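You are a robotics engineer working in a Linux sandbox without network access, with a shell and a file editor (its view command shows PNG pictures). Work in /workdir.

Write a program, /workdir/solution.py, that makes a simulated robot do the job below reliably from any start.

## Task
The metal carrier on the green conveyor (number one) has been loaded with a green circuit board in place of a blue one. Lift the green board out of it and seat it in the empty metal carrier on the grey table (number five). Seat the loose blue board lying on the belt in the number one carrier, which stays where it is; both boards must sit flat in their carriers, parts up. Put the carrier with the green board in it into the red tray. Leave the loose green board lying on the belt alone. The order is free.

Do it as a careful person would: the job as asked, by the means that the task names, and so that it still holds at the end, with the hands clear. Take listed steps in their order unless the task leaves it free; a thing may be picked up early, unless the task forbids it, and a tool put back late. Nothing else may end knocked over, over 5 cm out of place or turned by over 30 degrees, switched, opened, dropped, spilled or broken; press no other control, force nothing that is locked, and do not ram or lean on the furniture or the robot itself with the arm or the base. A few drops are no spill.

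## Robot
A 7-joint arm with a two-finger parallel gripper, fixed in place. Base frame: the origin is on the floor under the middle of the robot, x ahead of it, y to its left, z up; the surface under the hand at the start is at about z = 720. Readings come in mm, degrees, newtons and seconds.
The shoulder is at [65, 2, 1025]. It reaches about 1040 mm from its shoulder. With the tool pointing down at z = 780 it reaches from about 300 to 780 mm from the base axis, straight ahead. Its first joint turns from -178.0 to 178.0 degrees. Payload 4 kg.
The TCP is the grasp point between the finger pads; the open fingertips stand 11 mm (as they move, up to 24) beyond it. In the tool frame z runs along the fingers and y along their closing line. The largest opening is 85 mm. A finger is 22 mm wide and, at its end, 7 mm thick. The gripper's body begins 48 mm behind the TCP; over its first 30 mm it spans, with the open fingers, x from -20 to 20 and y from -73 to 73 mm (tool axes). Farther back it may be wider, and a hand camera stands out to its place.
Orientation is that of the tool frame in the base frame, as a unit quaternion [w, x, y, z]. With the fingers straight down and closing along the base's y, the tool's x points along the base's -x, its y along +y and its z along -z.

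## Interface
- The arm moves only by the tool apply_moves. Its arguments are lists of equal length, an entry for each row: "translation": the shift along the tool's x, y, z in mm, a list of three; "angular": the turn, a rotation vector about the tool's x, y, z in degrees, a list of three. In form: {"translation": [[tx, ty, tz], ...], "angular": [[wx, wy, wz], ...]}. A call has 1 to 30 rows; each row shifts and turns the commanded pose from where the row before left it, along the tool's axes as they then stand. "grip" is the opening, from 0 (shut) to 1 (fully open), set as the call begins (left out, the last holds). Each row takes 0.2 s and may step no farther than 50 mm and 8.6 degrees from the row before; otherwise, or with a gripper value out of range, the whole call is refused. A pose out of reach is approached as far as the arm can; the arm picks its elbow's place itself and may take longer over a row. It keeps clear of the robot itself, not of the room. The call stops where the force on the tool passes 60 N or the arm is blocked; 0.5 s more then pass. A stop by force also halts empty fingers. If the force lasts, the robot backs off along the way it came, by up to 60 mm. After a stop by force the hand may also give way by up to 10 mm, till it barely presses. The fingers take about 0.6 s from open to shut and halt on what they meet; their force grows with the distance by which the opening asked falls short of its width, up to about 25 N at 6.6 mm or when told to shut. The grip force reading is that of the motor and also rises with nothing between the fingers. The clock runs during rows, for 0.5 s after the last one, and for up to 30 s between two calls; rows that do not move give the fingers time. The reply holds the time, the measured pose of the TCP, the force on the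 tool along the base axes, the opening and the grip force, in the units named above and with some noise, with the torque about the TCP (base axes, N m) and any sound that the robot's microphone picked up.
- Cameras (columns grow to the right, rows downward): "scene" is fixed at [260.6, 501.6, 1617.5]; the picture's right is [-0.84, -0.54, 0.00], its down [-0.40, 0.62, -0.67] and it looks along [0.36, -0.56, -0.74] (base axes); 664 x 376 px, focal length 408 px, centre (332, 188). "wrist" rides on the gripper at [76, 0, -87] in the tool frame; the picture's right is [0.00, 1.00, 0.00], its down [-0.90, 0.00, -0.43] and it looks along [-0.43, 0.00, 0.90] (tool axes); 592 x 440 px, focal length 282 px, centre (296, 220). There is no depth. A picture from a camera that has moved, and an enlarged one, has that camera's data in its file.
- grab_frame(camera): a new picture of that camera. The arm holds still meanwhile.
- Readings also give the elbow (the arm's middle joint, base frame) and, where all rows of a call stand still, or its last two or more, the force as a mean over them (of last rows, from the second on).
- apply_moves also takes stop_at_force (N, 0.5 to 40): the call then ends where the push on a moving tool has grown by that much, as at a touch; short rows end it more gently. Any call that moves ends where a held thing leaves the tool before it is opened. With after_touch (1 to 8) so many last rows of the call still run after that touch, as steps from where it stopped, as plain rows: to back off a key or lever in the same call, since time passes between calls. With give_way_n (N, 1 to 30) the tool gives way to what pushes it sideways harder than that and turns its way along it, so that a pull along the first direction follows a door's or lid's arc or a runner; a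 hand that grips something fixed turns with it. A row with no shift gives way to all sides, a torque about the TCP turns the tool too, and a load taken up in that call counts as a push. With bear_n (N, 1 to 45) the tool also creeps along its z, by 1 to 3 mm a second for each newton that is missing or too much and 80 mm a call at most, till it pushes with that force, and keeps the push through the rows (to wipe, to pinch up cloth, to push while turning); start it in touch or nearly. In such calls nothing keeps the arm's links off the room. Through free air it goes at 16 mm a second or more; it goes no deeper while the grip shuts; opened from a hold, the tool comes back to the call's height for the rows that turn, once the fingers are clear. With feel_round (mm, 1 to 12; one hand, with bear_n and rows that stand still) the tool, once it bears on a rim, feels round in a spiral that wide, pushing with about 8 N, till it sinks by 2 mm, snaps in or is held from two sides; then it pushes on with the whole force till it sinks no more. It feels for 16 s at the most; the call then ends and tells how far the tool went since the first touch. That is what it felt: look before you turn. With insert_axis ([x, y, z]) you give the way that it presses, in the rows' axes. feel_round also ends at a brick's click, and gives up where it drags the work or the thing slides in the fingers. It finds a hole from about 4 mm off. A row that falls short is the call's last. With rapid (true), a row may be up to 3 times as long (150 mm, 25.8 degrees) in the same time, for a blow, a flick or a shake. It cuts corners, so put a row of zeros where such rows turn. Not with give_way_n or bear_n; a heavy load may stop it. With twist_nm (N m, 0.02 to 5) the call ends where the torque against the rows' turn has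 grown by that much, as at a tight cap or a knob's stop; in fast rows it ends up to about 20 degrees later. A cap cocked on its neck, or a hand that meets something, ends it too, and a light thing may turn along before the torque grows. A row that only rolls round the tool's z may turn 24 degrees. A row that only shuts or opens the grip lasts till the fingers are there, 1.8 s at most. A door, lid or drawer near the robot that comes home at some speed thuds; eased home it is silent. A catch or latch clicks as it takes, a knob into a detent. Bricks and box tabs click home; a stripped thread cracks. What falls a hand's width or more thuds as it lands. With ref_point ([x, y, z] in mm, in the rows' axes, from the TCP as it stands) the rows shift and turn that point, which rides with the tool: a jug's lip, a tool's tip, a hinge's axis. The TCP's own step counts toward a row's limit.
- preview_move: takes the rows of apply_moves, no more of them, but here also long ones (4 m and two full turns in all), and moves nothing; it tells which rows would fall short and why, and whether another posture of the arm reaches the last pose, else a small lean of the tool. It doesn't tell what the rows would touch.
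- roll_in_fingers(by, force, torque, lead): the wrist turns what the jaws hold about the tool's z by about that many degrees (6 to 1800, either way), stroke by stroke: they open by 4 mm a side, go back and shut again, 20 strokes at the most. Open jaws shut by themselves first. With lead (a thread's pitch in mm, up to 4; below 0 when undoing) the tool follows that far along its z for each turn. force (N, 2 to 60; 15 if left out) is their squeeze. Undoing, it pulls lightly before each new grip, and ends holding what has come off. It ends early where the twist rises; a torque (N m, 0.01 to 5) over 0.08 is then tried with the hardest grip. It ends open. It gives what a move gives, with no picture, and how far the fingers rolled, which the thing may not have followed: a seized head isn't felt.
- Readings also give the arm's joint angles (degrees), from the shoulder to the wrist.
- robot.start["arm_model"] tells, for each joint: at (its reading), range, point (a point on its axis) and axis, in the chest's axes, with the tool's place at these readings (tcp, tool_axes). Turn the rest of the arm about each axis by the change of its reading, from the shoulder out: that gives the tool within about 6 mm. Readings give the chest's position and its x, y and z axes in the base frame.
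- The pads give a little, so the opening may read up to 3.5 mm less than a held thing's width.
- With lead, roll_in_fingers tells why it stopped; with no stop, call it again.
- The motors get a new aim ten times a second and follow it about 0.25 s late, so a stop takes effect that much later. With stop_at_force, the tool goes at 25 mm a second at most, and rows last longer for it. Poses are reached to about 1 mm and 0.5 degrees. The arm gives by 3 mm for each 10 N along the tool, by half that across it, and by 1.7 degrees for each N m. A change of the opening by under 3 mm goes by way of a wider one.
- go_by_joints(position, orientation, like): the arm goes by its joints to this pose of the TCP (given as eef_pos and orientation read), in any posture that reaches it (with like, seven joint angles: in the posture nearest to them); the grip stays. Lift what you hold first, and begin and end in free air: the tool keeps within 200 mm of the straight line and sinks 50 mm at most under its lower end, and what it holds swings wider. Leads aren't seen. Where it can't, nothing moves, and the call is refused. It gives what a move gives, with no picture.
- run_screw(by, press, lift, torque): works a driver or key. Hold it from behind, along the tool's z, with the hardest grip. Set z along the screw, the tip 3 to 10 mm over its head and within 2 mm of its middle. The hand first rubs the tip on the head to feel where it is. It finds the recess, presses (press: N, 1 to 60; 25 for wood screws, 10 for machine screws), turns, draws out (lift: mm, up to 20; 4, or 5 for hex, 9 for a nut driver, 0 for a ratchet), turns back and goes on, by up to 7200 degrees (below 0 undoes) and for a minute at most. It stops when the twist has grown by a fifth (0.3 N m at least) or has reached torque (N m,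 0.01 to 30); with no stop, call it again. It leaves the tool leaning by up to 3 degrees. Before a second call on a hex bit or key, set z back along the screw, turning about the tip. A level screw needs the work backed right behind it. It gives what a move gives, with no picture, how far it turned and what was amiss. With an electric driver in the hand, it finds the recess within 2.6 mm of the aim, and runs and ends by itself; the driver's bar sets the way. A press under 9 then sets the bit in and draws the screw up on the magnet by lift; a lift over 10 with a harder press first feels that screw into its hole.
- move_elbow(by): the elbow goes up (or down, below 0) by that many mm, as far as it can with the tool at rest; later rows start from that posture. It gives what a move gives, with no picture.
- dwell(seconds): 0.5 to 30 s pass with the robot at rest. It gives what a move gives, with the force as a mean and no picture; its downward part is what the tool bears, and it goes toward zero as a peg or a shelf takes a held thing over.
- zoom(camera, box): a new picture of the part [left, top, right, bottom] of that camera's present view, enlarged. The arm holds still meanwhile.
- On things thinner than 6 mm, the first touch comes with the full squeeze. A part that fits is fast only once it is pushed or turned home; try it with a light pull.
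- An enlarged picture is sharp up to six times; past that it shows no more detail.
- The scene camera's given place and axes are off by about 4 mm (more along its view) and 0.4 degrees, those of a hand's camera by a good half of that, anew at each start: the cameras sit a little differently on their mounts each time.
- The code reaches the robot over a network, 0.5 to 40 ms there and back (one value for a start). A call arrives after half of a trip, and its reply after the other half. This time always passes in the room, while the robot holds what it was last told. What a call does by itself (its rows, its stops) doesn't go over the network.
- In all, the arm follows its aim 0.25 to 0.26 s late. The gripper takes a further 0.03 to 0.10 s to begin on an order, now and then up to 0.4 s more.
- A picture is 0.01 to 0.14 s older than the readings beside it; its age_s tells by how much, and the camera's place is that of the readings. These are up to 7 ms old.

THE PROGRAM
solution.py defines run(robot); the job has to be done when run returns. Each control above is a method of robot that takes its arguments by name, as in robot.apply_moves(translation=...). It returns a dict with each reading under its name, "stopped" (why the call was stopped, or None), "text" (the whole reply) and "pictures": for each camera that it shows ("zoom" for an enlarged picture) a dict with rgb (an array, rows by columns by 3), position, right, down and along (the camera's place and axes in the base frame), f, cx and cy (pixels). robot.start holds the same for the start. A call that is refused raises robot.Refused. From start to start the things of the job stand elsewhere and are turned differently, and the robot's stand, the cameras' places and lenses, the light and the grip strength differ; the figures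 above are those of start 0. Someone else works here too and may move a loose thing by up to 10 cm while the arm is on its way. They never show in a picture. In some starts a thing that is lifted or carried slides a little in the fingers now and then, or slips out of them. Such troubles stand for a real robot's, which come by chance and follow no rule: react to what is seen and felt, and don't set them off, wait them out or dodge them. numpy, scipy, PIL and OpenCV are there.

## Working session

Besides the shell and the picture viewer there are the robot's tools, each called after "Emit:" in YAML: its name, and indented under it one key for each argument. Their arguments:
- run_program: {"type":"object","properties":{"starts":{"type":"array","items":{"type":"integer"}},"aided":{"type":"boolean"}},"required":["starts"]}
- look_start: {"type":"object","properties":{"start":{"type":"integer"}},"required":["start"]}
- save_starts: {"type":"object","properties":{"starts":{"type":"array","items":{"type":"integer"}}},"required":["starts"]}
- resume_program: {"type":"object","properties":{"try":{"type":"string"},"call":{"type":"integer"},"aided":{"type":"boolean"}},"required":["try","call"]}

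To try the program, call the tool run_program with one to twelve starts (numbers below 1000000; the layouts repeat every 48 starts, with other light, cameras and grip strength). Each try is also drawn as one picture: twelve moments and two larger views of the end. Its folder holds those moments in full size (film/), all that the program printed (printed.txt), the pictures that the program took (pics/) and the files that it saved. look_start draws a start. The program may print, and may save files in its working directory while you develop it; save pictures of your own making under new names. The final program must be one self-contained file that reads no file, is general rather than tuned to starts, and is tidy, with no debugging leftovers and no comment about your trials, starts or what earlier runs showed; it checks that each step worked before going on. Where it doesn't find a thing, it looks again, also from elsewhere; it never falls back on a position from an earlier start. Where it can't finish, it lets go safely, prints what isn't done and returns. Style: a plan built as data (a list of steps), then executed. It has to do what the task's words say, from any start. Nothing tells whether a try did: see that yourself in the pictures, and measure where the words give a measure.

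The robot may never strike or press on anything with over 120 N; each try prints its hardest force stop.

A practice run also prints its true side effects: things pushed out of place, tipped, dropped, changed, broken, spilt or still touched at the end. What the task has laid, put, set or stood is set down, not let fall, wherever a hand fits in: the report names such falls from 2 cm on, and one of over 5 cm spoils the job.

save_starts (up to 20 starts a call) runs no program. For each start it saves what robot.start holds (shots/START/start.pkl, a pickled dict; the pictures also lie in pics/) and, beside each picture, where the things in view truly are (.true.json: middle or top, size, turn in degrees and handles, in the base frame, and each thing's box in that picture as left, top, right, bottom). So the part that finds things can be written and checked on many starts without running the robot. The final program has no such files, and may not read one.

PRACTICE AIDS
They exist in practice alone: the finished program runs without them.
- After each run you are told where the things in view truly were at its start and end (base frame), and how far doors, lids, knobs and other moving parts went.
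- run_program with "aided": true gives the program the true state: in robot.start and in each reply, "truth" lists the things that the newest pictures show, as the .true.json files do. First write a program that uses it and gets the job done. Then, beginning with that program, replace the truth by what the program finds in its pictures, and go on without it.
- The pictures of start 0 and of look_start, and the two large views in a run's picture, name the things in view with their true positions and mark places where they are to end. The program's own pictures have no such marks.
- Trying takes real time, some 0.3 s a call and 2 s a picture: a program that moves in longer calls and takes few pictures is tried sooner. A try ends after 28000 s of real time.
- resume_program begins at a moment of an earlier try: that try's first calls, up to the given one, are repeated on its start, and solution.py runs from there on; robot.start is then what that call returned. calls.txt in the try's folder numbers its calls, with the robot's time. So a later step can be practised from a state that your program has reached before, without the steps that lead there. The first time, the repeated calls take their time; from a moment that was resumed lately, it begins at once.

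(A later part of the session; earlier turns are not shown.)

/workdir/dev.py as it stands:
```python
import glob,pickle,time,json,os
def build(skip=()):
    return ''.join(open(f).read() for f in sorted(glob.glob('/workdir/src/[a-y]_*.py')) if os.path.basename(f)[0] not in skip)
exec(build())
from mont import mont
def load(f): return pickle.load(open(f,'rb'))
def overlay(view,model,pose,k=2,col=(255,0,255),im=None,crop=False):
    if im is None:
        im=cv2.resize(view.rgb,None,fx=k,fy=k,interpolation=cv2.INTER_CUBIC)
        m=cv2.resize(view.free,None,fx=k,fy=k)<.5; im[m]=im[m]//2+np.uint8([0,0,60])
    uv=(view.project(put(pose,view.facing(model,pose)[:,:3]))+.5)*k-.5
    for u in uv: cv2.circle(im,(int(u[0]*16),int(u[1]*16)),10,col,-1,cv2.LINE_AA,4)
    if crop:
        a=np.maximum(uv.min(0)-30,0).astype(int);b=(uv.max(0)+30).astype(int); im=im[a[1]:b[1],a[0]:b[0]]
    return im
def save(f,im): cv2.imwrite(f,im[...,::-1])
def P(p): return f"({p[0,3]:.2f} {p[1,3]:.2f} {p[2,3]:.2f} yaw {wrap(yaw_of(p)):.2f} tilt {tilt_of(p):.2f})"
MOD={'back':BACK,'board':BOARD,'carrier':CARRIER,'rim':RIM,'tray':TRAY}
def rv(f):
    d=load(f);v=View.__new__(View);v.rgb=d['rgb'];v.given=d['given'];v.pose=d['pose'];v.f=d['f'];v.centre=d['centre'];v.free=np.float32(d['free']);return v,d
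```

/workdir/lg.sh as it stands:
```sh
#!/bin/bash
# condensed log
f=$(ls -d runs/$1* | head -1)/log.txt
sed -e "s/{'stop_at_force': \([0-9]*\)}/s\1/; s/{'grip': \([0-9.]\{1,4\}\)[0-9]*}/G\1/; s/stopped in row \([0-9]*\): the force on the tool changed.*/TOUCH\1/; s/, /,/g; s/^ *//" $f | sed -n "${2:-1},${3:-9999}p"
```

Emit:
run_program:
  starts: [103,104,105,106,107,108,109,110,111,112,113,114]

```text
start 103: the program ran to its end; ended at 260 s after 117 calls; force stops 0; side effects: none; picture: runs/032_start103/film.png
truly, at the start (base frame, mm): circuit board middle [830.0, -135.0, 878.0], turned -90.0 degrees; seat of the number five carrier top [476.0, -37.0, 743.0], turned -42.0 degrees; circuit board middle [825.0, 272.0, 857.0], turned -176.0 degrees; seat of the number one carrier top [830.0, -135.0, 873.0], turned -90.0 degrees; number five board carrier middle [476.0, -37.0, 733.0], turned -42.0 degrees; reject tray top [501.0, -192.0, 723.0], turned -7.0 degrees; left second amplifier lead middle [691.0, 133.0, 846.0]; left fibre loop middle [689.0, 211.0, 830.0]; right amplifier lead middle [686.0, -57.0, 814.0]; left cylinder cable middle [682.0, 309.0, 851.0]; black stop button middle [500.0, 330.0, 779.0], slid to -0.0 (shut 0.0, open 5.0); left near clamp jaw middle [739.0, 285.0, 870.0], slid to 0.3 (shut 0.0, open 60.0); right cylinder cable middle [682.0, -191.0, 851.0]; red emergency stop middle [595.0, 335.0, 799.0], slid to 0.0 (shut 0.0, open 8.0); right switch lead middle [674.0, -233.0, 853.0]
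truly, at the end (base frame, mm): circuit board middle [501.0, -192.0, 752.0], turned -107.0 degrees; seat of the number five carrier top [501.0, -192.0, 747.0], turned -107.0 degrees; circuit board middle [830.0, -136.0, 878.0], turned 90.0 degrees; seat of the number one carrier top [830.0, -135.0, 873.0], turned -90.0 degrees; number five board carrier middle [501.0, -192.0, 737.0], turned -107.0 degrees; reject tray top [501.0, -192.0, 723.0], turned -7.0 degrees; number one board carrier middle [830.0, -135.0, 863.0], turned -90.0 degrees; right near clamp jaw middle [739.0, -215.0, 870.0], slid to 0.3 (shut 0.0, open 60.0); right cylinder cable middle [682.0, -191.0, 851.0]; right switch lead middle [674.0, -233.0, 853.0]; right amplifier lead middle [686.0, -57.0, 814.0]; right fibre loop middle [690.0, -290.0, 829.0]; right far clamp jaw middle [938.0, -372.0, 870.0], slid to 0.0 (shut 0.0, open 55.0); left far clamp jaw middle [939.0, 128.0, 870.0], slid to 0.0 (shut 0.0, open 55.0); circuit board middle [809.0, -462.0, 857.0], turned -82.0 degrees; reject tray middle [501.0, -192.0, 737.0], turned -7.0 degrees
truly, parts that move: black stop button slides from 0 (shut) to 5 (open) mm: -0 at the start, -0 to -0 on the way, -0 at the end; left near clamp jaw slides from 0 (shut) to 60 (open) mm: 0.3 at the start, 0.3 to 0.3 on the way, 0.3 at the end; red emergency stop slides from 0 (shut) to 8 (open) mm: 0 at the start, 0 to 0 on the way, 0 at the end; right near clamp jaw slides from 0 (shut) to 60 (open) mm: 0.3 at the start, 0.3 to 0.3 on the way, 0.3 at the end; left far clamp jaw slides from 0 (shut) to 55 (open) mm: 0 at the start, 0 to 0 on the way, 0 at the end; right far clamp jaw slides from 0 (shut) to 55 (open) mm: 0 at the start, 0 to 0 on the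 way, 0 at the end; green start button slides from 0 (shut) to 5 (open) mm: -0 at the start, -0 to -0 on the way, -0 at the end
  did not work: the blue board slipped out of the fingers

start 104: the program ran to its end; ended at 1064 s after 345 calls; force stops 0; side effects: none; picture: runs/032_start104/film.png
truly, at the start (base frame, mm): circuit board middle [853.0, -231.0, 878.0], turned -90.0 degrees; seat of the number five carrier top [537.0, -13.0, 743.0], turned -126.0 degrees; circuit board middle [831.0, 90.0, 857.0], turned 154.0 degrees; seat of the number one carrier top [853.0, -231.0, 873.0], turned -90.0 degrees; number five board carrier middle [537.0, -13.0, 733.0], turned -126.0 degrees; reject tray top [506.0, -453.0, 723.0], turned 89.0 degrees
truly, at the end (base frame, mm): circuit board middle [417.0, 19.0, 740.0], turned -157.0 degrees; seat of the number five carrier top [497.0, -13.0, 743.0], turned -150.0 degrees; circuit board middle [852.0, -231.0, 878.0], turned 90.0 degrees; seat of the number one carrier top [853.0, -231.0, 873.0], turned -90.0 degrees; number five board carrier middle [497.0, -13.0, 733.0], turned -150.0 degrees; reject tray top [506.0, -453.0, 723.0], turned 89.0 degrees; right near clamp jaw middle [739.0, -415.0, 870.0], slid to 0.3 (shut 0.0, open 60.0); right switch lead middle [674.0, -433.0, 853.0]; right cylinder cable middle [682.0, -391.0, 851.0]; right amplifier lead middle [686.0, -257.0, 814.0]; circuit board middle [832.0, -558.0, 857.0], turned -82.0 degrees; number one board carrier middle [853.0, -231.0, 863.0], turned -90.0 degrees; right far clamp jaw middle [938.0, -572.0, 870.0], slid to 0.0 (shut 0.0, open 55.0); reject tray middle [506.0, -453.0, 737.0], turned 89.0 degrees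; left second amplifier lead middle [691.0, -67.0, 846.0]
truly, parts that move: black stop button slides from 0 (shut) to 5 (open) mm: -0 at the start, -0 to -0 on the way, -0 at the end; green start button slides from 0 (shut) to 5 (open) mm: -0 at the start, -0 to -0 on the way, -0 at the end; red emergency stop slides from 0 (shut) to 8 (open) mm: 0 at the start, 0 to 0 on the way, 0 at the end; left near clamp jaw slides from 0 (shut) to 60 (open) mm: 0.3 at the start, 0.3 to 0.3 on the way, 0.3 at the end; station selector turns from 0 (shut) to 120 (open) degrees: 60 at the start, 60 to 60 on the way, 60 at the end; left far clamp jaw slides from 0 (shut) to 55 (open) mm: 0 at the start, 0 to 0 on the way, 0 at the end; right far clamp jaw slides from 0 (shut) to 55 (open) mm: 0 at the start, 0 to 0 on the way, 0 at the end; right near clamp jaw slides from 0 (shut) to 60 (open) mm: 0.3 at the start, 0.3 to 0.3 on the way, 0.3 at the end
  did not work: carrier five has moved
  did not work: the green board slipped out of the fingers
  given up for now: the green board is nowhere to be seen
  given up for now: no better place for the green board can be reached
  given up for now: the green board is nowhere to be seen
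  given up for now: no better place for the green board can be reached
  given up for now: the green board is nowhere to be seen
  given up for now: no better place for the green board can be reached
  given up for now: the green board is nowhere to be seen
NOT DONE: seat the green board in carrier five
NOT DONE: put carrier five into the red tray
NOT DONE: inspect the work

start 105: the program ran to its end; ended at 274 s after 148 calls; force stops 0; side effects: none; picture: runs/032_start105/film.png
truly, at the start (base frame, mm): circuit board middle [853.0, -31.0, 878.0], turned -90.0 degrees; seat of the number five carrier top [501.0, 199.0, 743.0], turned -85.0 degrees; circuit board middle [848.0, 223.0, 857.0], turned 32.0 degrees; seat of the number one carrier top [853.0, -31.0, 873.0], turned -90.0 degrees; number five board carrier middle [501.0, 199.0, 733.0], turned -85.0 degrees; reject tray top [487.0, -127.0, 723.0], turned -135.0 degrees; right cylinder cable middle [682.0, -41.0, 851.0]; right amplifier lead middle [686.0, 93.0, 814.0]; right switch lead middle [674.0, -83.0, 853.0]; right near clamp jaw middle [739.0, -65.0, 870.0], slid to 0.3 (shut 0.0, open 60.0); reject tray middle [487.0, -127.0, 737.0], turned -135.0 degrees; left fibre loop middle [689.0, 361.0, 830.0]
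truly, at the end (base frame, mm): circuit board middle [486.0, -126.0, 752.0], turned -55.0 degrees; seat of the number five carrier top [486.0, -126.0, 747.0], turned -55.0 degrees; circuit board middle [852.0, -31.0, 878.0], turned 90.0 degrees; seat of the number one carrier top [853.0, -31.0, 873.0], turned -90.0 degrees; number five board carrier middle [486.0, -126.0, 737.0], turned -55.0 degrees; reject tray top [487.0, -127.0, 723.0], turned -135.0 degrees; number one board carrier middle [853.0, -31.0, 863.0], turned -90.0 degrees; right near clamp jaw middle [739.0, -65.0, 870.0], slid to 0.3 (shut 0.0, open 60.0); right cylinder cable middle [682.0, -41.0, 851.0]; right switch lead middle [674.0, -83.0, 853.0]; right far clamp jaw middle [938.0, -222.0, 870.0], slid to 0.0 (shut 0.0, open 55.0); right amplifier lead middle [686.0, 93.0, 814.0]; circuit board middle [832.0, -358.0, 857.0], turned -82.0 degrees
truly, parts that move: right near clamp jaw slides from 0 (shut) to 60 (open) mm: 0.3 at the start, 0.3 to 0.3 on the way, 0.3 at the end; left far clamp jaw slides from 0 (shut) to 55 (open) mm: 0 at the start, 0 to 0 on the way, 0 at the end; right far clamp jaw slides from 0 (shut) to 55 (open) mm: 0 at the start, 0 to 0 on the way, 0 at the end; left near clamp jaw slides from 0 (shut) to 60 (open) mm: 0.3 at the start, 0.3 to 0.3 on the way, 0.3 at the end; black stop button slides from 0 (shut) to 5 (open) mm: -0 at the start, -0 to -0 on the way, -0 at the end; red emergency stop slides from 0 (shut) to 8 (open) mm: 0 at the start, 0 to 0 on the way, 0 at the end; green start button slides from 0 (shut) to 5 (open) mm: -0 at the start, -0 to -0 on the way, -0 at the end
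  did not work: the blue board slipped out of the fingers

start 106: the program ran to its end; ended at 278 s after 152 calls; force stops 0; side effects: none; picture: runs/032_start106/film.png
truly, at the start (base frame, mm): circuit board middle [853.0, -105.0, 878.0], turned -90.0 degrees; seat of the number five carrier top [552.0, -164.0, 743.0], turned -179.0 degrees; circuit board middle [853.0, 103.0, 857.0], turned -82.0 degrees; seat of the number one carrier top [853.0, -105.0, 873.0], turned -90.0 degrees; number five board carrier middle [552.0, -164.0, 733.0], turned -179.0 degrees; reject tray top [522.0, -358.0, 723.0], turned 80.0 degrees; black stop button middle [500.0, 230.0, 779.0], slid to -0.0 (shut 0.0, open 5.0); left switch lead middle [674.0, 167.0, 853.0]
truly, at the end (base frame, mm): circuit board middle [521.0, -367.0, 752.0], turned -180.0 degrees; seat of the number five carrier top [520.0, -367.0, 747.0], turned 180.0 degrees; circuit board middle [851.0, -83.0, 878.0], turned -93.0 degrees; seat of the number one carrier top [851.0, -83.0, 873.0], turned -93.0 degrees; number five board carrier middle [520.0, -367.0, 737.0], turned 180.0 degrees; reject tray top [522.0, -358.0, 723.0], turned 80.0 degrees; number one board carrier middle [851.0, -83.0, 863.0], turned -93.0 degrees; left far clamp jaw middle [938.0, 28.0, 870.0], slid to 0.0 (shut 0.0, open 55.0); left second amplifier lead middle [691.0, 33.0, 846.0]; right amplifier lead middle [686.0, -157.0, 814.0]; right near clamp jaw middle [739.0, -315.0, 870.0], slid to 0.3 (shut 0.0, open 60.0); right cylinder cable middle [682.0, -291.0, 851.0]; left near clamp jaw middle [739.0, 185.0, 870.0], slid to 0.3 (shut 0.0, open 60.0); left switch lead middle [674.0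, 167.0, 853.0]; right switch lead middle [674.0, -333.0, 853.0]; circuit board middle [832.0, -432.0, 857.0], turned -82.0 degrees
truly, parts that move: black stop button slides from 0 (shut) to 5 (open) mm: -0 at the start, -0 to -0 on the way, -0 at the end; red emergency stop slides from 0 (shut) to 8 (open) mm: 0 at the start, 0 to 0 on the way, 0 at the end; left near clamp jaw slides from 0 (shut) to 60 (open) mm: 0.3 at the start, 0.3 to 0.3 on the way, 0.3 at the end; green start button slides from 0 (shut) to 5 (open) mm: -0 at the start, -0 to -0 on the way, -0 at the end; right near clamp jaw slides from 0 (shut) to 60 (open) mm: 0.3 at the start, 0.3 to 0.3 on the way, 0.3 at the end; left far clamp jaw slides from 0 (shut) to 55 (open) mm: 0 at the start, 0 to 0 on the way, 0 at the end; right far clamp jaw slides from 0 (shut) to 55 (open) mm: 0 at the start, 0 to 0 on the way, 0 at the end
  did not work: carrier five slipped out of the fingers
  did not work: the blue board slipped out of the fingers
  did not work: carrier one has moved

start 107: the program ran to its end; ended at 193 s after 100 calls; force stops 0; side effects: none; picture: runs/032_start107/film.png
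truly, at the start (base frame, mm): circuit board middle [612.0, -665.0, 878.0], turned -135.0 degrees; seat of the number five carrier top [537.0, -185.0, 743.0], turned 149.0 degrees; circuit board middle [735.0, -460.0, 857.0], turned 40.0 degrees; seat of the number one carrier top [612.0, -665.0, 873.0], turned -135.0 degrees; number five board carrier middle [537.0, -185.0, 733.0], turned 149.0 degrees; reject tray top [392.0, -383.0, 723.0], turned 60.0 degrees
truly, at the end (base frame, mm): circuit board middle [392.0, -384.0, 752.0], turned 140.0 degrees; seat of the number five carrier top [393.0, -384.0, 747.0], turned -40.0 degrees; circuit board middle [612.0, -665.0, 878.0], turned 45.0 degrees; seat of the number one carrier top [612.0, -665.0, 873.0], turned -135.0 degrees; number five board carrier middle [393.0, -384.0, 737.0], turned -40.0 degrees; reject tray top [392.0, -383.0, 723.0], turned 60.0 degrees; number one board carrier middle [612.0, -665.0, 863.0], turned -135.0 degrees; right near clamp jaw middle [442.0, -674.0, 870.0], slid to 0.3 (shut 0.0, open 60.0); right cylinder cable middle [418.0, -617.0, 851.0]; right amplifier lead middle [515.0, -525.0, 814.0]; right switch lead middle [383.0, -642.0, 853.0]; left far clamp jaw middle [825.0, -573.0, 870.0], slid to 0.0 (shut 0.0, open 55.0); right far clamp jaw middle [471.0, -927.0, 870.0], slid to 0.0 (shut 0.0, open 55.0); circuit board middle [366.0, -881.0, 857.0], turned -127.0 degrees; left near clamp jaw middle [795.0, -321.0, 870.0], slid to 0.3 (shut 0.0, open 60.0); left switch lead middle [736.0, -288.0, 853.0]
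truly, parts that move: black stop button slides from 0 (shut) to 5 (open) mm: -0 at the start, -0 to -0 on the way, -0 at the end; left near clamp jaw slides from 0 (shut) to 60 (open) mm: 0.3 at the start, 0.3 to 0.3 on the way, 0.3 at the end; left far clamp jaw slides from 0 (shut) to 55 (open) mm: 0 at the start, 0 to 0 on the way, 0 at the end; right far clamp jaw slides from 0 (shut) to 55 (open) mm: 0 at the start, 0 to 0 on the way, 0 at the end; right near clamp jaw slides from 0 (shut) to 60 (open) mm: 0.3 at the start, 0.3 to 0.3 on the way, 0.3 at the end; red emergency stop slides from 0 (shut) to 8 (open) mm: 0 at the start, 0 to 0 on the way, 0 at the end

start 108: the program ran to its end; ended at 231 s after 117 calls; force stops 0; side effects: none; picture: runs/032_start108/film.png
truly, at the start (base frame, mm): circuit board middle [853.0, -99.0, 878.0], turned -90.0 degrees; seat of the number five carrier top [455.0, 198.0, 743.0], turned 139.0 degrees; circuit board middle [808.0, 155.0, 857.0], turned 20.0 degrees; seat of the number one carrier top [853.0, -99.0, 873.0], turned -90.0 degrees; number five board carrier middle [455.0, 198.0, 733.0], turned 139.0 degrees; reject tray top [450.0, -75.0, 723.0], turned 44.0 degrees; right cylinder cable middle [682.0, -91.0, 851.0]; reject tray middle [450.0, -75.0, 737.0], turned 44.0 degrees; right switch lead middle [674.0, -133.0, 853.0]
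truly, at the end (base frame, mm): circuit board middle [449.0, -75.0, 752.0], turned -56.0 degrees; seat of the number five carrier top [449.0, -75.0, 747.0], turned 124.0 degrees; circuit board middle [853.0, -99.0, 878.0], turned 90.0 degrees; seat of the number one carrier top [853.0, -99.0, 873.0], turned -90.0 degrees; number five board carrier middle [449.0, -75.0, 737.0], turned 124.0 degrees; reject tray top [450.0, -75.0, 723.0], turned 44.0 degrees; number one board carrier middle [853.0, -99.0, 863.0], turned -90.0 degrees; right near clamp jaw middle [739.0, -115.0, 870.0], slid to 0.3 (shut 0.0, open 60.0); right cylinder cable middle [682.0, -91.0, 851.0]; right switch lead middle [674.0, -133.0, 853.0]; right far clamp jaw middle [938.0, -272.0, 870.0], slid to 0.0 (shut 0.0, open 55.0); right amplifier lead middle [686.0, 43.0, 814.0]; circuit board middle [832.0, -426.0, 857.0], turned -82.0 degrees; left second amplifier lead middle [691.0, 233.0, 846.0]
truly, parts that move: right near clamp jaw slides from 0 (shut) to 60 (open) mm: 0.3 at the start, 0.3 to 0.3 on the way, 0.3 at the end; right far clamp jaw slides from 0 (shut) to 55 (open) mm: 0 at the start, 0 to 0 on the way, 0 at the end; left near clamp jaw slides from 0 (shut) to 60 (open) mm: 0.3 at the start, 0.3 to 0.3 on the way, 0.3 at the end; left far clamp jaw slides from 0 (shut) to 55 (open) mm: 0 at the start, 0 to 0 on the way, 0 at the end; black stop button slides from 0 (shut) to 5 (open) mm: -0 at the start, -0 to -0 on the way, -0 at the end; red emergency stop slides from 0 (shut) to 8 (open) mm: 0 at the start, 0 to 0 on the way, 0 at the end; green start button slides from 0 (shut) to 5 (open) mm: -0 at the start, -0 to -0 on the way, -0 at the end; station selector turns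 from 0 (shut) to 120 (open) degrees: 60 at the start, 60 to 60 on the way, 60 at the end

start 109: the program ran to its end; ended at 272 s after 115 calls; force stops 0; side effects: none; picture: runs/032_start109/film.png
truly, at the start (base frame, mm): circuit board middle [853.0, 15.0, 878.0], turned -90.0 degrees; seat of the number five carrier top [516.0, 251.0, 743.0], turned -24.0 degrees; circuit board middle [818.0, 355.0, 857.0], turned 8.0 degrees; seat of the number one carrier top [853.0, 15.0, 873.0], turned -90.0 degrees; number five board carrier middle [516.0, 251.0, 733.0], turned -24.0 degrees; reject tray top [481.0, 4.0, 723.0], turned 87.0 degrees
truly, at the end (base frame, mm): circuit board middle [480.0, 3.0, 752.0], turned -173.0 degrees; seat of the number five carrier top [481.0, 4.0, 747.0], turned -174.0 degrees; circuit board middle [854.0, 16.0, 878.0], turned -90.0 degrees; seat of the number one carrier top [853.0, 15.0, 873.0], turned -90.0 degrees; number five board carrier middle [481.0, 4.0, 737.0], turned -174.0 degrees; reject tray top [481.0, 4.0, 723.0], turned 87.0 degrees; number one board carrier middle [853.0, 15.0, 863.0], turned -90.0 degrees; right near clamp jaw middle [739.0, -15.0, 870.0], slid to 0.3 (shut 0.0, open 60.0); right cylinder cable middle [682.0, 9.0, 851.0]; right switch lead middle [674.0, -33.0, 853.0]; right far clamp jaw middle [938.0, -172.0, 870.0], slid to 0.0 (shut 0.0, open 55.0); right amplifier lead middle [686.0, 143.0, 814.0]; circuit board middle [832.0, -312.0, 857.0], turned -82.0 degrees; left far clamp jaw middle [939.0, 328.0, 870.0], slid to 0.0 (shut 0.0, open 55.0)
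truly, parts that move: right near clamp jaw slides from 0 (shut) to 60 (open) mm: 0.3 at the start, 0.3 to 0.3 on the way, 0.3 at the end; left far clamp jaw slides from 0 (shut) to 55 (open) mm: 0 at the start, 0 to 0 on the way, 0 at the end; right far clamp jaw slides from 0 (shut) to 55 (open) mm: 0 at the start, 0 to 0 on the way, 0 at the end; left near clamp jaw slides from 0 (shut) to 60 (open) mm: 0.3 at the start, 0.3 to 0.3 on the way, 0.3 at the end

start 110: the program ran to its end; ended at 203 s after 98 calls; force stops 0; side effects: none; picture: runs/032_start110/film.png
truly, at the start (base frame, mm): circuit board middle [853.0, -169.0, 878.0], turned -90.0 degrees; seat of the number five carrier top [488.0, -101.0, 743.0], turned 8.0 degrees; circuit board middle [826.0, 124.0, 857.0], turned -73.0 degrees; seat of the number one carrier top [853.0, -169.0, 873.0], turned -90.0 degrees; number five board carrier middle [488.0, -101.0, 733.0], turned 8.0 degrees; reject tray top [501.0, -459.0, 723.0], turned 58.0 degrees; black stop button middle [500.0, 130.0, 779.0], slid to -0.0 (shut 0.0, open 5.0); green start button middle [500.0, 190.0, 779.0], slid to -0.0 (shut 0.0, open 5.0); red emergency stop middle [595.0, 135.0, 799.0], slid to 0.0 (shut 0.0, open 8.0); station selector middle [500.0, 255.0, 784.0], turned to 60.0 degrees (shut 0.0, open 120.0); left switch lead middle [674.0, 67.0, 853.0]; left cylinder cable middle [682.0, 109.0, 851.0]; speed dial middle [500.0, 325.0, 784.0], turned to 60.0 degrees (shut 0.0, open 120.0)
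truly, at the end (base frame, mm): circuit board middle [502.0, -460.0, 752.0], turned -42.0 degrees; seat of the number five carrier top [502.0, -460.0, 747.0], turned 138.0 degrees; circuit board middle [853.0, -169.0, 878.0], turned -90.0 degrees; seat of the number one carrier top [853.0, -169.0, 873.0], turned -90.0 degrees; number five board carrier middle [502.0, -460.0, 737.0], turned 138.0 degrees; reject tray top [501.0, -459.0, 723.0], turned 58.0 degrees; number one board carrier middle [853.0, -169.0, 863.0], turned -90.0 degrees; left far clamp jaw middle [938.0, -72.0, 870.0], slid to 0.0 (shut 0.0, open 55.0); left second amplifier lead middle [691.0, -67.0, 846.0]; right amplifier lead middle [686.0, -257.0, 814.0]; left near clamp jaw middle [739.0, 85.0, 870.0], slid to 0.3 (shut 0.0, open 60.0); right near clamp jaw middle [739.0, -415.0, 870.0], slid to 0.3 (shut 0.0, open 60.0); right cylinder cable middle [682.0, -391.0, 851.0]; left switch lead middle [674.0, 67.0, 853.0]; left cylinder cable middle [682.0, 109.0, 851.0]; circuit board middle [832.0, -496.0, 857.0], turned -82.0 degrees
truly, parts that move: black stop button slides from 0 (shut) to 5 (open) mm: -0 at the start, -0 to -0 on the way, -0 at the end; green start button slides from 0 (shut) to 5 (open) mm: -0 at the start, -0 to -0 on the way, -0 at the end; red emergency stop slides from 0 (shut) to 8 (open) mm: 0 at the start, 0 to 0 on the way, 0 at the end; station selector turns from 0 (shut) to 120 (open) degrees: 60 at the start, 60 to 60 on the way, 60 at the end; speed dial turns from 0 (shut) to 120 (open) degrees: 60 at the start, 60 to 60 on the way, 60 at the end; left near clamp jaw slides from 0 (shut) to 60 (open) mm: 0.3 at the start, 0.3 to 0.3 on the way, 0.3 at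 the end; right near clamp jaw slides from 0 (shut) to 60 (open) mm: 0.3 at the start, 0.3 to 0.3 on the way, 0.3 at the end; left far clamp jaw slides from 0 (shut) to 55 (open) mm: 0 at the start, 0 to 0 on the way, 0 at the end

start 111: the program ran to its end; ended at 274 s after 144 calls; force stops 0; side effects: none; picture: runs/032_start111/film.png
truly, at the start (base frame, mm): circuit board middle [853.0, -4.0, 878.0], turned -90.0 degrees; seat of the number five carrier top [449.0, 303.0, 743.0], turned -25.0 degrees; circuit board middle [825.0, 268.0, 857.0], turned -19.0 degrees; seat of the number one carrier top [853.0, -4.0, 873.0], turned -90.0 degrees; number five board carrier middle [449.0, 303.0, 733.0], turned -25.0 degrees; reject tray top [528.0, -106.0, 723.0], turned 84.0 degrees; right switch lead middle [674.0, -133.0, 853.0]; right cylinder cable middle [682.0, -91.0, 851.0]; right near clamp jaw middle [739.0, -115.0, 870.0], slid to 0.3 (shut 0.0, open 60.0); right fibre loop middle [690.0, -190.0, 829.0]; reject tray middle [528.0, -106.0, 737.0], turned 84.0 degrees; right amplifier lead middle [686.0, 43.0, 814.0]; right second amplifier lead middle [692.0, -284.0, 822.0]
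truly, at the end (base frame, mm): circuit board middle [529.0, -105.0, 752.0], turned -96.0 degrees; seat of the number five carrier top [529.0, -106.0, 747.0], turned -96.0 degrees; circuit board middle [853.0, -4.0, 878.0], turned -90.0 degrees; seat of the number one carrier top [853.0, -5.0, 873.0], turned -90.0 degrees; number five board carrier middle [529.0, -106.0, 737.0], turned -96.0 degrees; reject tray top [528.0, -106.0, 723.0], turned 84.0 degrees; number one board carrier middle [853.0, -5.0, 863.0], turned -90.0 degrees; right near clamp jaw middle [739.0, -115.0, 870.0], slid to 0.3 (shut 0.0, open 60.0); right cylinder cable middle [682.0, -91.0, 851.0]; right amplifier lead middle [686.0, 43.0, 814.0]; right switch lead middle [674.0, -133.0, 853.0]; left far clamp jaw middle [939.0, 228.0, 870.0], slid to 0.0 (shut 0.0, open 55.0); right far clamp jaw middle [938.0, -272.0, 870.0], slid to 0.0 (shut 0.0, open 55.0); circuit board middle [832.0, -331.0, 857.0], turned -82.0 degrees; left near clamp jaw middle [739.0, 385.0, 870.0], slid to 0.3 (shut 0.0, open 60.0); reject tray middle [528.0, -106.0, 737.0], turned 84.0 degrees
truly, parts that move: right near clamp jaw slides from 0 (shut) to 60 (open) mm: 0.3 at the start, 0.3 to 0.3 on the way, 0.3 at the end; left far clamp jaw slides from 0 (shut) to 55 (open) mm: 0 at the start, 0 to 0 on the way, 0 at the end; left near clamp jaw slides from 0 (shut) to 60 (open) mm: 0.3 at the start, 0.3 to 0.3 on the way, 0.3 at the end; right far clamp jaw slides from 0 (shut) to 55 (open) mm: 0 at the start, 0 to 0 on the way, 0 at the end; black stop button slides from 0 (shut) to 5 (open) mm: -0 at the start, -0 to -0 on the way, -0 at the end; red emergency stop slides from 0 (shut) to 8 (open) mm: 0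 at the start, 0 to 0 on the way, 0 at the end; green start button slides from 0 (shut) to 5 (open) mm: -0 at the start, -0 to -0 on the way, -0 at the end; station selector turns from 0 (shut) to 120 (open) degrees: 60 at the start, 60 to 60 on the way, 60 at the end
  did not work: carrier five has moved
  did not work: the blue board has moved
  did not work: the blue board slipped out of the fingers
  did not work: the blue board slipped out of the fingers

start 112: the program ran to its end; ended at 231 s after 117 calls; force stops 0; side effects: none; picture: runs/032_start112/film.png
truly, at the start (base frame, mm): circuit board middle [853.0, -13.0, 878.0], turned -90.0 degrees; seat of the number five carrier top [523.0, 337.0, 743.0], turned 176.0 degrees; circuit board middle [829.0, 242.0, 857.0], turned -84.0 degrees; seat of the number one carrier top [853.0, -13.0, 873.0], turned -90.0 degrees; number five board carrier middle [523.0, 337.0, 733.0], turned 176.0 degrees; reject tray top [452.0, -57.0, 723.0], turned -15.0 degrees; right switch lead middle [674.0, -83.0, 853.0]; right cylinder cable middle [682.0, -41.0, 851.0]; right near clamp jaw middle [739.0, -65.0, 870.0], slid to 0.3 (shut 0.0, open 60.0); right fibre loop middle [690.0, -140.0, 829.0]; reject tray middle [452.0, -57.0, 737.0], turned -15.0 degrees; right second amplifier lead middle [692.0, -234.0, 822.0]; right amplifier lead middle [686.0, 93.0, 814.0]
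truly, at the end (base frame, mm): circuit board middle [451.0, -57.0, 752.0], turned -115.0 degrees; seat of the number five carrier top [451.0, -56.0, 747.0], turned 65.0 degrees; circuit board middle [853.0, -14.0, 878.0], turned -90.0 degrees; seat of the number one carrier top [853.0, -13.0, 873.0], turned -90.0 degrees; number five board carrier middle [451.0, -56.0, 737.0], turned 65.0 degrees; reject tray top [452.0, -57.0, 723.0], turned -15.0 degrees; number one board carrier middle [853.0, -13.0, 863.0], turned -90.0 degrees; right near clamp jaw middle [739.0, -65.0, 870.0], slid to 0.3 (shut 0.0, open 60.0); right cylinder cable middle [682.0, -41.0, 851.0]; right switch lead middle [674.0, -83.0, 853.0]; right amplifier lead middle [686.0, 93.0, 814.0]; right far clamp jaw middle [938.0, -222.0, 870.0], slid to 0.0 (shut 0.0, open 55.0); left far clamp jaw middle [939.0, 278.0, 870.0], slid to 0.0 (shut 0.0, open 55.0); circuit board middle [832.0, -340.0, 857.0], turned -82.0 degrees
truly, parts that move: right near clamp jaw slides from 0 (shut) to 60 (open) mm: 0.3 at the start, 0.3 to 0.3 on the way, 0.3 at the end; left far clamp jaw slides from 0 (shut) to 55 (open) mm: 0 at the start, 0 to 0 on the way, 0 at the end; right far clamp jaw slides from 0 (shut) to 55 (open) mm: 0 at the start, 0 to 0 on the way, 0 at the end; left near clamp jaw slides from 0 (shut) to 60 (open) mm: 0.3 at the start, 0.3 to 0.3 on the way, 0.3 at the end; black stop button slides from 0 (shut) to 5 (open) mm: -0 at the start, -0 to -0 on the way, -0 at the end

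start 113: the program ran to its end; ended at 376 s after 139 calls; force stops 0; side effects: none; picture: runs/032_start113/film.png
truly, at the start (base frame, mm): circuit board middle [853.0, -208.0, 878.0], turned -90.0 degrees; seat of the number five carrier top [462.0, -20.0, 743.0], turned 49.0 degrees; circuit board middle [878.0, 22.0, 857.0], turned 6.0 degrees; seat of the number one carrier top [853.0, -208.0, 873.0], turned -90.0 degrees; number five board carrier middle [462.0, -20.0, 733.0], turned 49.0 degrees; reject tray top [445.0, -281.0, 723.0], turned -91.0 degrees
truly, at the end (base frame, mm): circuit board middle [444.0, -281.0, 752.0], turned 168.0 degrees; seat of the number five carrier top [444.0, -281.0, 747.0], turned -12.0 degrees; circuit board middle [853.0, -208.0, 878.0], turned 90.0 degrees; seat of the number one carrier top [853.0, -208.0, 873.0], turned -90.0 degrees; number five board carrier middle [444.0, -281.0, 737.0], turned -12.0 degrees; reject tray top [445.0, -281.0, 723.0], turned -91.0 degrees; number one board carrier middle [853.0, -208.0, 863.0], turned -90.0 degrees; left far clamp jaw middle [938.0, -72.0, 870.0], slid to 0.0 (shut 0.0, open 55.0); right amplifier lead middle [686.0, -257.0, 814.0]; left second amplifier lead middle [691.0, -67.0, 846.0]; right near clamp jaw middle [739.0, -415.0, 870.0], slid to 0.3 (shut 0.0, open 60.0); right cylinder cable middle [682.0, -391.0, 851.0]; right switch lead middle [674.0, -433.0, 853.0]; left switch lead middle [674.0, 67.0, 853.0]; circuit board middle [832.0, -535.0, 857.0], turned -82.0 degrees
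truly, parts that move: black stop button slides from 0 (shut) to 5 (open) mm: -0 at the start, -0 to -0 on the way, -0 at the end; green start button slides from 0 (shut) to 5 (open) mm: -0 at the start, -0 to -0 on the way, -0 at the end; red emergency stop slides from 0 (shut) to 8 (open) mm: 0 at the start, 0 to 0 on the way, 0 at the end; left near clamp jaw slides from 0 (shut) to 60 (open) mm: 0.3 at the start, 0.3 to 0.3 on the way, 0.3 at the end; right near clamp jaw slides from 0 (shut) to 60 (open) mm: 0.3 at the start, 0.3 to 0.3 on the way, 0.3 at the end; left far clamp jaw slides from 0 (shut) to 55 (open) mm: 0 at the start, 0 to 0 on the way, 0 at the end; right far clamp jaw slides from 0 (shut) to 55 (open) mm: 0 at the start, 0 to 0 on the way, 0 at the end; station selector turns from 0 (shut) to 120 (open) degrees: 60 at the start, 60 to 60 on the way, 60 at the end

start 114: the program ran to its end; ended at 457 s after 230 calls; force stops 0; side effects: none; picture: runs/032_start114/film.png
truly, at the start (base frame, mm): circuit board middle [853.0, -153.0, 878.0], turned -90.0 degrees; seat of the number five carrier top [473.0, -49.0, 743.0], turned 160.0 degrees; circuit board middle [891.0, 138.0, 857.0], turned -93.0 degrees; seat of the number one carrier top [853.0, -153.0, 873.0], turned -90.0 degrees; number five board carrier middle [473.0, -49.0, 733.0], turned 160.0 degrees; reject tray top [449.0, -371.0, 723.0], turned 34.0 degrees
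truly, at the end (base frame, mm): circuit board middle [450.0, -371.0, 752.0], turned 114.0 degrees; seat of the number five carrier top [449.0, -371.0, 747.0], turned 114.0 degrees; circuit board middle [853.0, -153.0, 878.0], turned -90.0 degrees; seat of the number one carrier top [853.0, -153.0, 873.0], turned -90.0 degrees; number five board carrier middle [449.0, -371.0, 737.0], turned 114.0 degrees; reject tray top [449.0, -371.0, 723.0], turned 34.0 degrees; number one board carrier middle [853.0, -153.0, 863.0], turned -90.0 degrees; right near clamp jaw middle [739.0, -315.0, 870.0], slid to 0.3 (shut 0.0, open 60.0); right amplifier lead middle [686.0, -157.0, 814.0]; left far clamp jaw middle [938.0, 28.0, 870.0], slid to 0.0 (shut 0.0, open 55.0); left second amplifier lead middle [691.0, 33.0, 846.0]; right switch lead middle [674.0, -333.0, 853.0]; right fibre loop middle [690.0, -390.0, 829.0]; circuit board middle [832.0, -480.0, 857.0], turned -82.0 degrees; left near clamp jaw middle [739.0, 185.0, 870.0], slid to 0.3 (shut 0.0, open 60.0); right far clamp jaw middle [938.0, -472.0, 870.0], slid to 0.0 (shut 0.0, open 55.0)
truly, parts that move: black stop button slides from 0 (shut) to 5 (open) mm: -0 at the start, -0 to -0 on the way, -0 at the end; red emergency stop slides from 0 (shut) to 8 (open) mm: 0 at the start, 0 to 0 on the way, 0 at the end; left near clamp jaw slides from 0 (shut) to 60 (open) mm: 0.3 at the start, 0.3 to 0.3 on the way, 0.3 at the end; green start button slides from 0 (shut) to 5 (open) mm: -0 at the start, -0 to -0 on the way, -0 at the end; right near clamp jaw slides from 0 (shut) to 60 (open) mm: 0.3 at the start, 0.3 to 0.3 on the way, 0.3 at the end; left far clamp jaw slides from 0 (shut) to 55 (open) mm: 0 at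 the start, 0 to 0 on the way, 0 at the end; right far clamp jaw slides from 0 (shut) to 55 (open) mm: 0 at the start, 0 to 0 on the way, 0 at the end
  did not work: the green board slipped out of the fingers
  did not work: the green board has turned over
  did not work: the green board slipped out of the fingers
```

View /workdir/runs/032_start104/film.png

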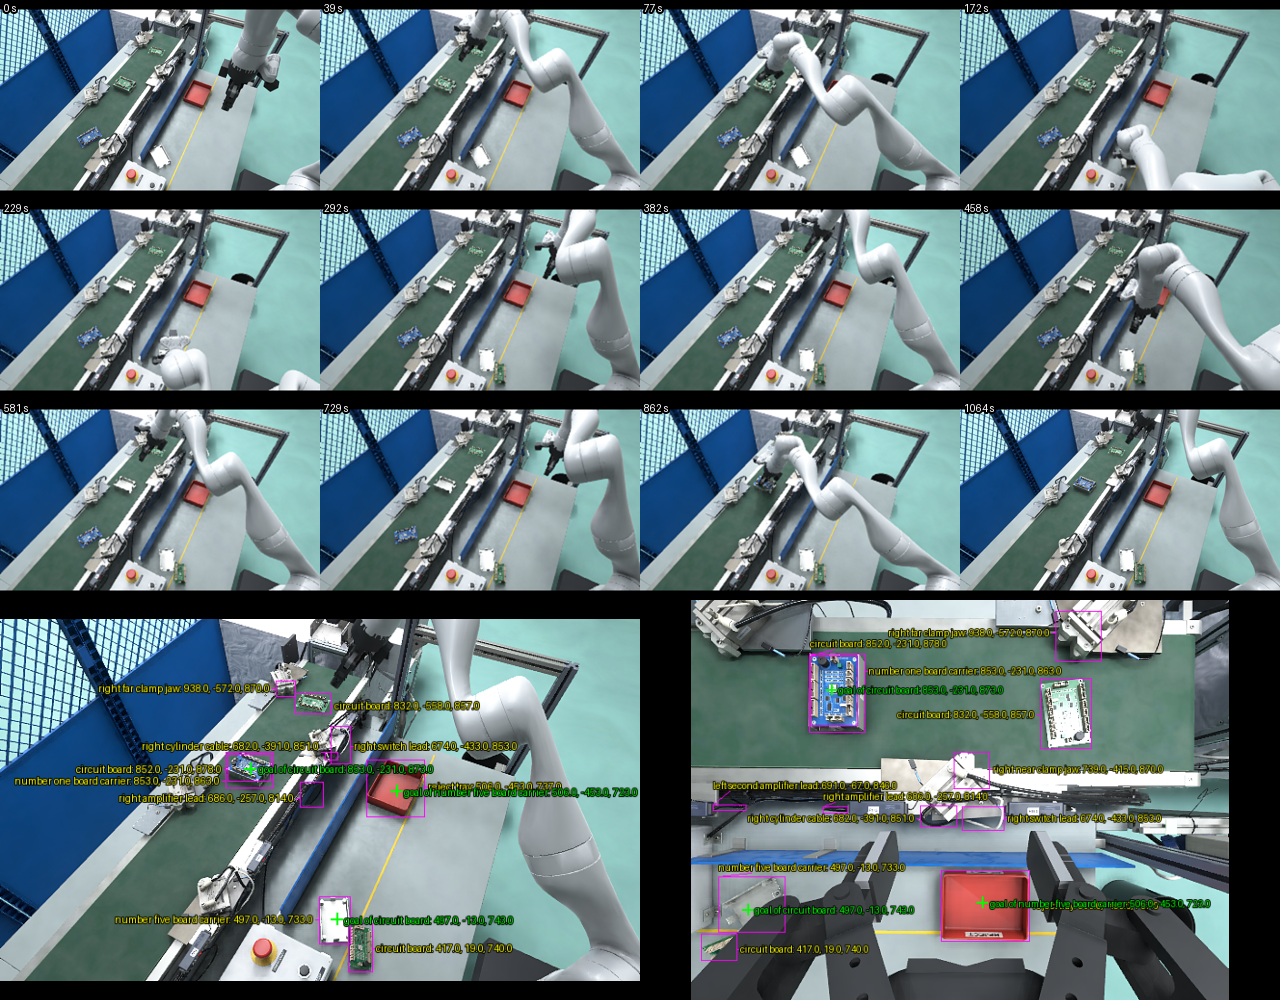

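```bash
cd /workdir && ./lg.sh 032_start104 | cut -c1-150 > /tmp/l104.txt; n=$(grep -n "slipped out" /tmp/l104.txt | head -1 | cut -d: -f1); sed -n "$((n-12)),$((n+50))p" /tmp/l104.txt | grep -v "^PRINT q0.00"; echo; ./lg.sh 032_start106 | cut -c1-150 > /tmp/l106.txt; n=$(grep -n "blue board slipped out" /tmp/l106.txt | head -1 | cut -d: -f1); sed -n "$((n-9)),$((n+10))p" /tmp/l106.txt
```

```text
#49 t194 n1 s5 [848.3,-232.6,912.9] F[0.1,-0.3,-0.5] g67.9 q[-10,62,33,41,-47,58,38]  
#50 t196 n5 s5 [849.2,-232.1,898.3] F[0.7,-0.4,0.5] g67.9 q[-10,62,33,42,-48,56,38]  
#51 t197 n1 s5 [849.2,-232.1,898.8] F[-0.4,0.0,-0.9] g67.9 q[-10,62,33,42,-48,56,38]  
#52 t198 n3 G0.0 [849.1,-232.5,899.2] F[-0.8,0.3,-0.2] g53.5 q[-10,62,33,42,-48,56,38]  
#53 t200 n7  [849.9,-232.8,909.3] F[-0.7,-0.9,-0.6] g53.5 q[-10,62,33,41,-47,58,38]  
#54 t203 n0 {'by': -47.45128517654325} [849.6,-232.3,908.4] F[0.6,0.2,-0.8] g53.5 q[-4,68,66,41,-78,69,44]  
#55 t210 n30  [443.8,53.0,854.8] F[0.5,-0.4,-0.1] g53.5 q[82,75,102,126,-67,60,-7]  
#56 t211 n5  [430.5,97.4,841.3] F[-0.1,0.1,-0.5] g53.5 q[87,80,102,121,-63,68,-26]  
L14 carrier q0.83 (496.3 -13.0 719.7 y29.8 t0.2) from (496.6 -13.0 720.0 y30.2 t0.0) s2.9
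#58 t213 n9  [474.4,21.4,837.0] F[-1.0,0.1,-0.3] g0.0 q[73,78,98,121,-68,61,-13] stopped in row 6: the held thing left the tool; the commande 
#59 t215 n8  [474.9,22.4,867.2] F[0.7,0.1,0.3] g0.0 q[74,75,102,120,-64,63,-14]  
#60 t217 n3 G1.0 [474.8,22.4,867.1] F[-0.8,-0.6,1.2] g85.2 q[74,75,102,120,-64,63,-14]  
did not work: the green board slipped out of the fingers
find what has slipped
#61 t218 n3  [460.6,44.5,853.7] F[0.1,0.9,0.1] g85.2 q[75,74,101,120,-65,66,-14]  
L15 board q0.14 (478.0 4.7 719.8 y-149.5 t3.3) from (477.2 18.9 721.0 y-150.1 t0.0) s3.2
#63 t220 n5  [458.8,42.9,933.9] F[0.1,0.6,-0.7] g85.2 q[76,67,110,115,-54,72,-16]  
sweep 62 721.0 ['0.17(501.4 66.9 721.0 y90.0 t0.0)','0.17(468.9 -61.9 721.0 y-180.0 t0.0)','0.16(417.7 19.4 721.0 y-155.5 t0.0)']
sweep 62 743.0 ['0.18(471.4 -56.2 743.0 y-180.0 t0.0)','0.17(503.9 61.3 743.0 y90.0 t0.0)','0.16(442.6 68.8 743.0 y147.3 t0.0)']
L16 board q0.10 (470.3 -65.1 740.1 y179.7 t16.4) from (471.4 -56.2 743.0 y-180.0 t0.0) s2.8
L17 board q0.28 (413.1 16.4 718.0 y-157.0 t0.7) from (417.7 19.4 721.0 y-155.5 t0.0) s3.1
L18 board q0.12 (442.6 67.7 742.2 y146.4 t3.5) from (442.6 68.8 743.0 y147.3 t0.0) s3.2
L19 board q0.09 (476.9 9.1 723.1 y-151.3 t5.4) from (477.2 18.9 721.0 y-150.1 t0.0) s3.3
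L20 board q0.06 (462.3 -49.1 721.2 y-145.2 t2.6) from (477.2 -56.1 721.0 y-150.1 t0.0) s3.3
L21 board q0.05 (476.9 91.0 722.8 y-148.7 t3.8) from (477.2 93.9 721.0 y-150.1 t0.0) s3.3
L22 board q0.29 (413.7 16.8 720.4 y-157.1 t2.4) from (402.2 18.9 721.0 y-150.1 t0.0) s3.3
L23 board q0.06 (399.9 -49.5 718.5 y-157.5 t4.9) from (402.2 -56.1 721.0 y-150.1 t0.0) s3.2
L24 board q0.06 (401.6 80.8 727.2 y-144.6 t5.2) from (402.2 93.9 721.0 y-150.1 t0.0) s3.3
L25 board q0.13 (545.4 13.8 730.3 y-148.7 t10.2) from (552.2 18.9 721.0 y-150.1 t0.0) s3.4
L26 board q0.04 (546.3 -73.9 724.7 y-142.3 t3.3) from (552.2 -56.1 721.0 y-150.1 t0.0) s3.3
L27 board q0.05 (566.5 91.7 717.3 y-156.8 t0.8) from (552.2 93.9 721.0 y-150.1 t0.0) s3.2
sweep 62 720.0 ['0.30(411.4 -69.7 720.0 y0.0 t0.0)','0.29(443.9 32.8 720.0 y-74.1 t0.0)','0.27(541.4 42.8 720.0 y31.8 t0.0)']
sweep 62 735.0 ['0.29(412.2 -69.2 735.0 y0.0 t0.0)','0.27(479.7 -106.7 735.0 y-5.3 t0.0)','0.26(454.7 15.8 735.0 y-63.5 t0.0)']
sweep 62 750.0 ['0.29(500.4 -86.2 750.0 y-90.0 t0.0)','0.28(412.9 -68.7 750.0 y0.0 t0.0)','0.27(485.4 81.3 750.0 y-5.3 t0.0)']
#78 t239 n16  [485.5,-262.8,1015.1] F[-0.7,0.0,0.1] g85.2 q[6,38,73,82,-41,84,66]  
sweep 62 721.0 ['0.18(579.8 -22.8 721.0 y0.0 t0.0)','0.18(579.8 -76.6 721.0 y0.0 t0.0)','0.17(592.3 -431.6 721.0 y-180.0 t0.0)']
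sweep 62 743.0 ['0.20(591.5 -424.1 743.0 y-180.0 t0.0)','0.19(577.7 -37.9 743.0 y0.0 t0.0)','0.19(591.5 -477.9 743.0 y-180.0 t0.0)']
#80 t251 n10  [484.3,-62.7,1015.8] F[0.5,0.6,-0.3] g85.2 q[44,33,86,97,-38,78,47]  
sweep 62 721.0 ['0.19(580.9 -57.1 721.0 y0.0 t0.0)','0.17(580.9 -7.1 721.0 y0.0 t0.0)','0.16(580.9 -110.8 721.0 y0.0 t0.0)']
sweep 62 743.0 ['0.19(577.4 -45.8 743.0 y0.0 t0.0)','0.19(577.4 5.4 743.0 y0.0 t0.0)','0.17(477.4 -73.3 743.0 y-180.0 t0.0)']
#82 t265 n19  [487.5,-463.3,1015.1] F[-0.7,0.0,0.8] g85.2 q[-30,52,63,46,-50,98,70]  
sweep 62 721.0 ['0.20(521.6 -397.5 721.0 y90.0 t0.0)','0.17(591.6 -481.3 721.0 y-180.0 t0.0)','0.16(580.3 -176.3 721.0 y0.0 t0.0)']
sweep 62 743.0 ['0.21(520.6 -402.6 743.0 y90.0 t0.0)','0.18(590.6 -487.6 743.0 y-180.0 t0.0)','0.17(576.9 -297.6 743.0 y0.0 t0.0)']
#84 t278 n16  [389.1,-162.6,1015.0] F[-0.9,-0.4,-0.4] g85.2 q[38,25,93,107,-31,74,64]  
sweep 62 721.0 ['0.19(426.0 -453.4 721.0 y0.0 t0.0)','0.19(544.7 -438.4 721.0 y0.0 t0.0)','0.18(474.7 -437.2 721.0 y-180.0 t0.0)']
sweep 62 743.0 ['0.21(537.5 -425.9 743.0 y0.0 t0.0)','0.17(475.0 -445.9 743.0 y-180.0 t0.0)','0.16(426.3 -434.7 743.0 y0.0 t0.0)']
#86 t292 n13  [391.0,-414.3,1014.7] F[0.2,-0.2,-0.6] g85.2 q[-20,41,68,75,-42,87,84]  
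sweep 62 721.0 ['0.20(544.1 -415.8 721.0 y0.0 t0.0)','0.19(544.1 -465.8 721.0 y0.0 t0.0)','0.18(527.9 -513.3 721.0 y-90.0 t0.0)']
sweep 62 743.0 ['0.20(538.2 -418.4 743.0 y0.0 t0.0)','0.18(521.9 -505.9 743.0 y-90.0 t0.0)','0.18(469.4 -578.4 743.0 y-180.0 t0.0)']
#88 t305 n9  [484.7,-263.2,1016.3] F[-0.1,-0.6,0.1] g85.2 q[6,38,72,83,-40,83,66]  

INHAND True [0.54 0.81 0.86] [ 0.13 -0.05 -0.04]
#108 t217 n7 s5 [850.7,-105.7,906.0] F[0.3,0.6,0.5] g52.7 q[6,63,50,44,-56,64,30]  
L30 board q0.35 (853.0 -105.2 875.8 y-90.6 t4.8) from (853.0 -105.4 879.9 y-90.0 t0.2) s3.4
PRINT q0.84 (853.7 -105.4 873.3 y-90.0 t0.0)
INHAND True [-0.02  0.6  -6.55] [-0.18 -0.13  0.08]
L31 rim q0.90 (853.3 -105.4 850.0 y-90.0 t0.0) from (853.2 -105.6 850.0 y-90.0 t0.0) s2.9
#110 t219 n2 s5 [850.3,-109.6,909.3] F[-0.7,-3.3,0.0] g5.8 q[5,63,50,43,-55,65,29]  
#111 t221 n8  [850.4,-106.5,941.1] F[-0.4,-0.6,0.4] g5.8 q[4,62,50,39,-54,68,27]  
#112 t223 n3 G1.0 [850.5,-106.4,941.2] F[-0.9,-0.3,-0.5] g85.2 q[4,62,50,39,-54,68,27]  
did not work: the blue board slipped out of the fingers
find what has slipped
#113 t224 n3  [823.9,-106.7,931.6] F[0.0,0.8,-0.4] g85.2 q[8,58,51,52,-55,63,34]  
L32 board q0.11 (862.3 -105.1 852.9 y-92.0 t2.8) from (853.1 -109.5 851.0 y-90.5 t0.0) s3.2
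PRINT q0.83 (850.7 -86.4 874.5 y-91.6 t3.0)
seat the blue board in carrier one
PICK blue w54 m1.00 at (850.7 -86.4 874.5 y-91.6 t3.0) tips 3.1 tool (849.0 -85.4 900.9 y178.4 t25.1)
#115 t226 n3 G1.0 [824.0,-106.8,931.5] F[-1.1,0.5,-0.1] g85.2 q[8,58,51,52,-55,63,34]  
#116 t227 n3  [822.8,-78.6,956.5] F[0.2,-0.2,-0.3] g85.2 q[13,57,54,51,-51,64,27]  
L33 board q0.81 (850.7 -86.4 874.6 y-91.6 t3.0) from (850.7 -86.4 874.5 y-91.6 t3.0) s3.2
#118 t229 n3 G0.8 [822.7,-78.7,956.5] F[0.5,-0.9,-0.5] g67.9 q[13,57,54,51,-51,64,27]  
```

```bash
cd /workdir && python3 sh.py 032_start104 15 17 22 24; ls runs/032_start104/pics | sed -n 18,30p; cat sh.py
```

```text
015_zoom.png
018_wrist.json
018_wrist.png
019_zoom.json
019_zoom.png
022_zoom.json
022_zoom.png
025_zoom.json
025_zoom.png
027_zoom.json
027_zoom.png
031_zoom.json
031_zoom.png
from dev import *
import sys
run=glob.glob(f'runs/{sys.argv[1]}*')[0];ims=[]
k=1.0 if len(sys.argv)>6 else 1.4
for n in sys.argv[2:]:
    v,d=rv(f'{run}/L{n}.pkl');im=overlay(v,MOD[d['model']],d['res'],k,col=(0,255,255) if d['model']=='tray' else (255,0,255));cv2.putText(im,f"L{n} {d['q']:.2f}",(5,20),0,.6,(255,255,0),2);ims.append(im)
save('v/a.png',mont(ims,2 if len(ims)<5 else 3))
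```

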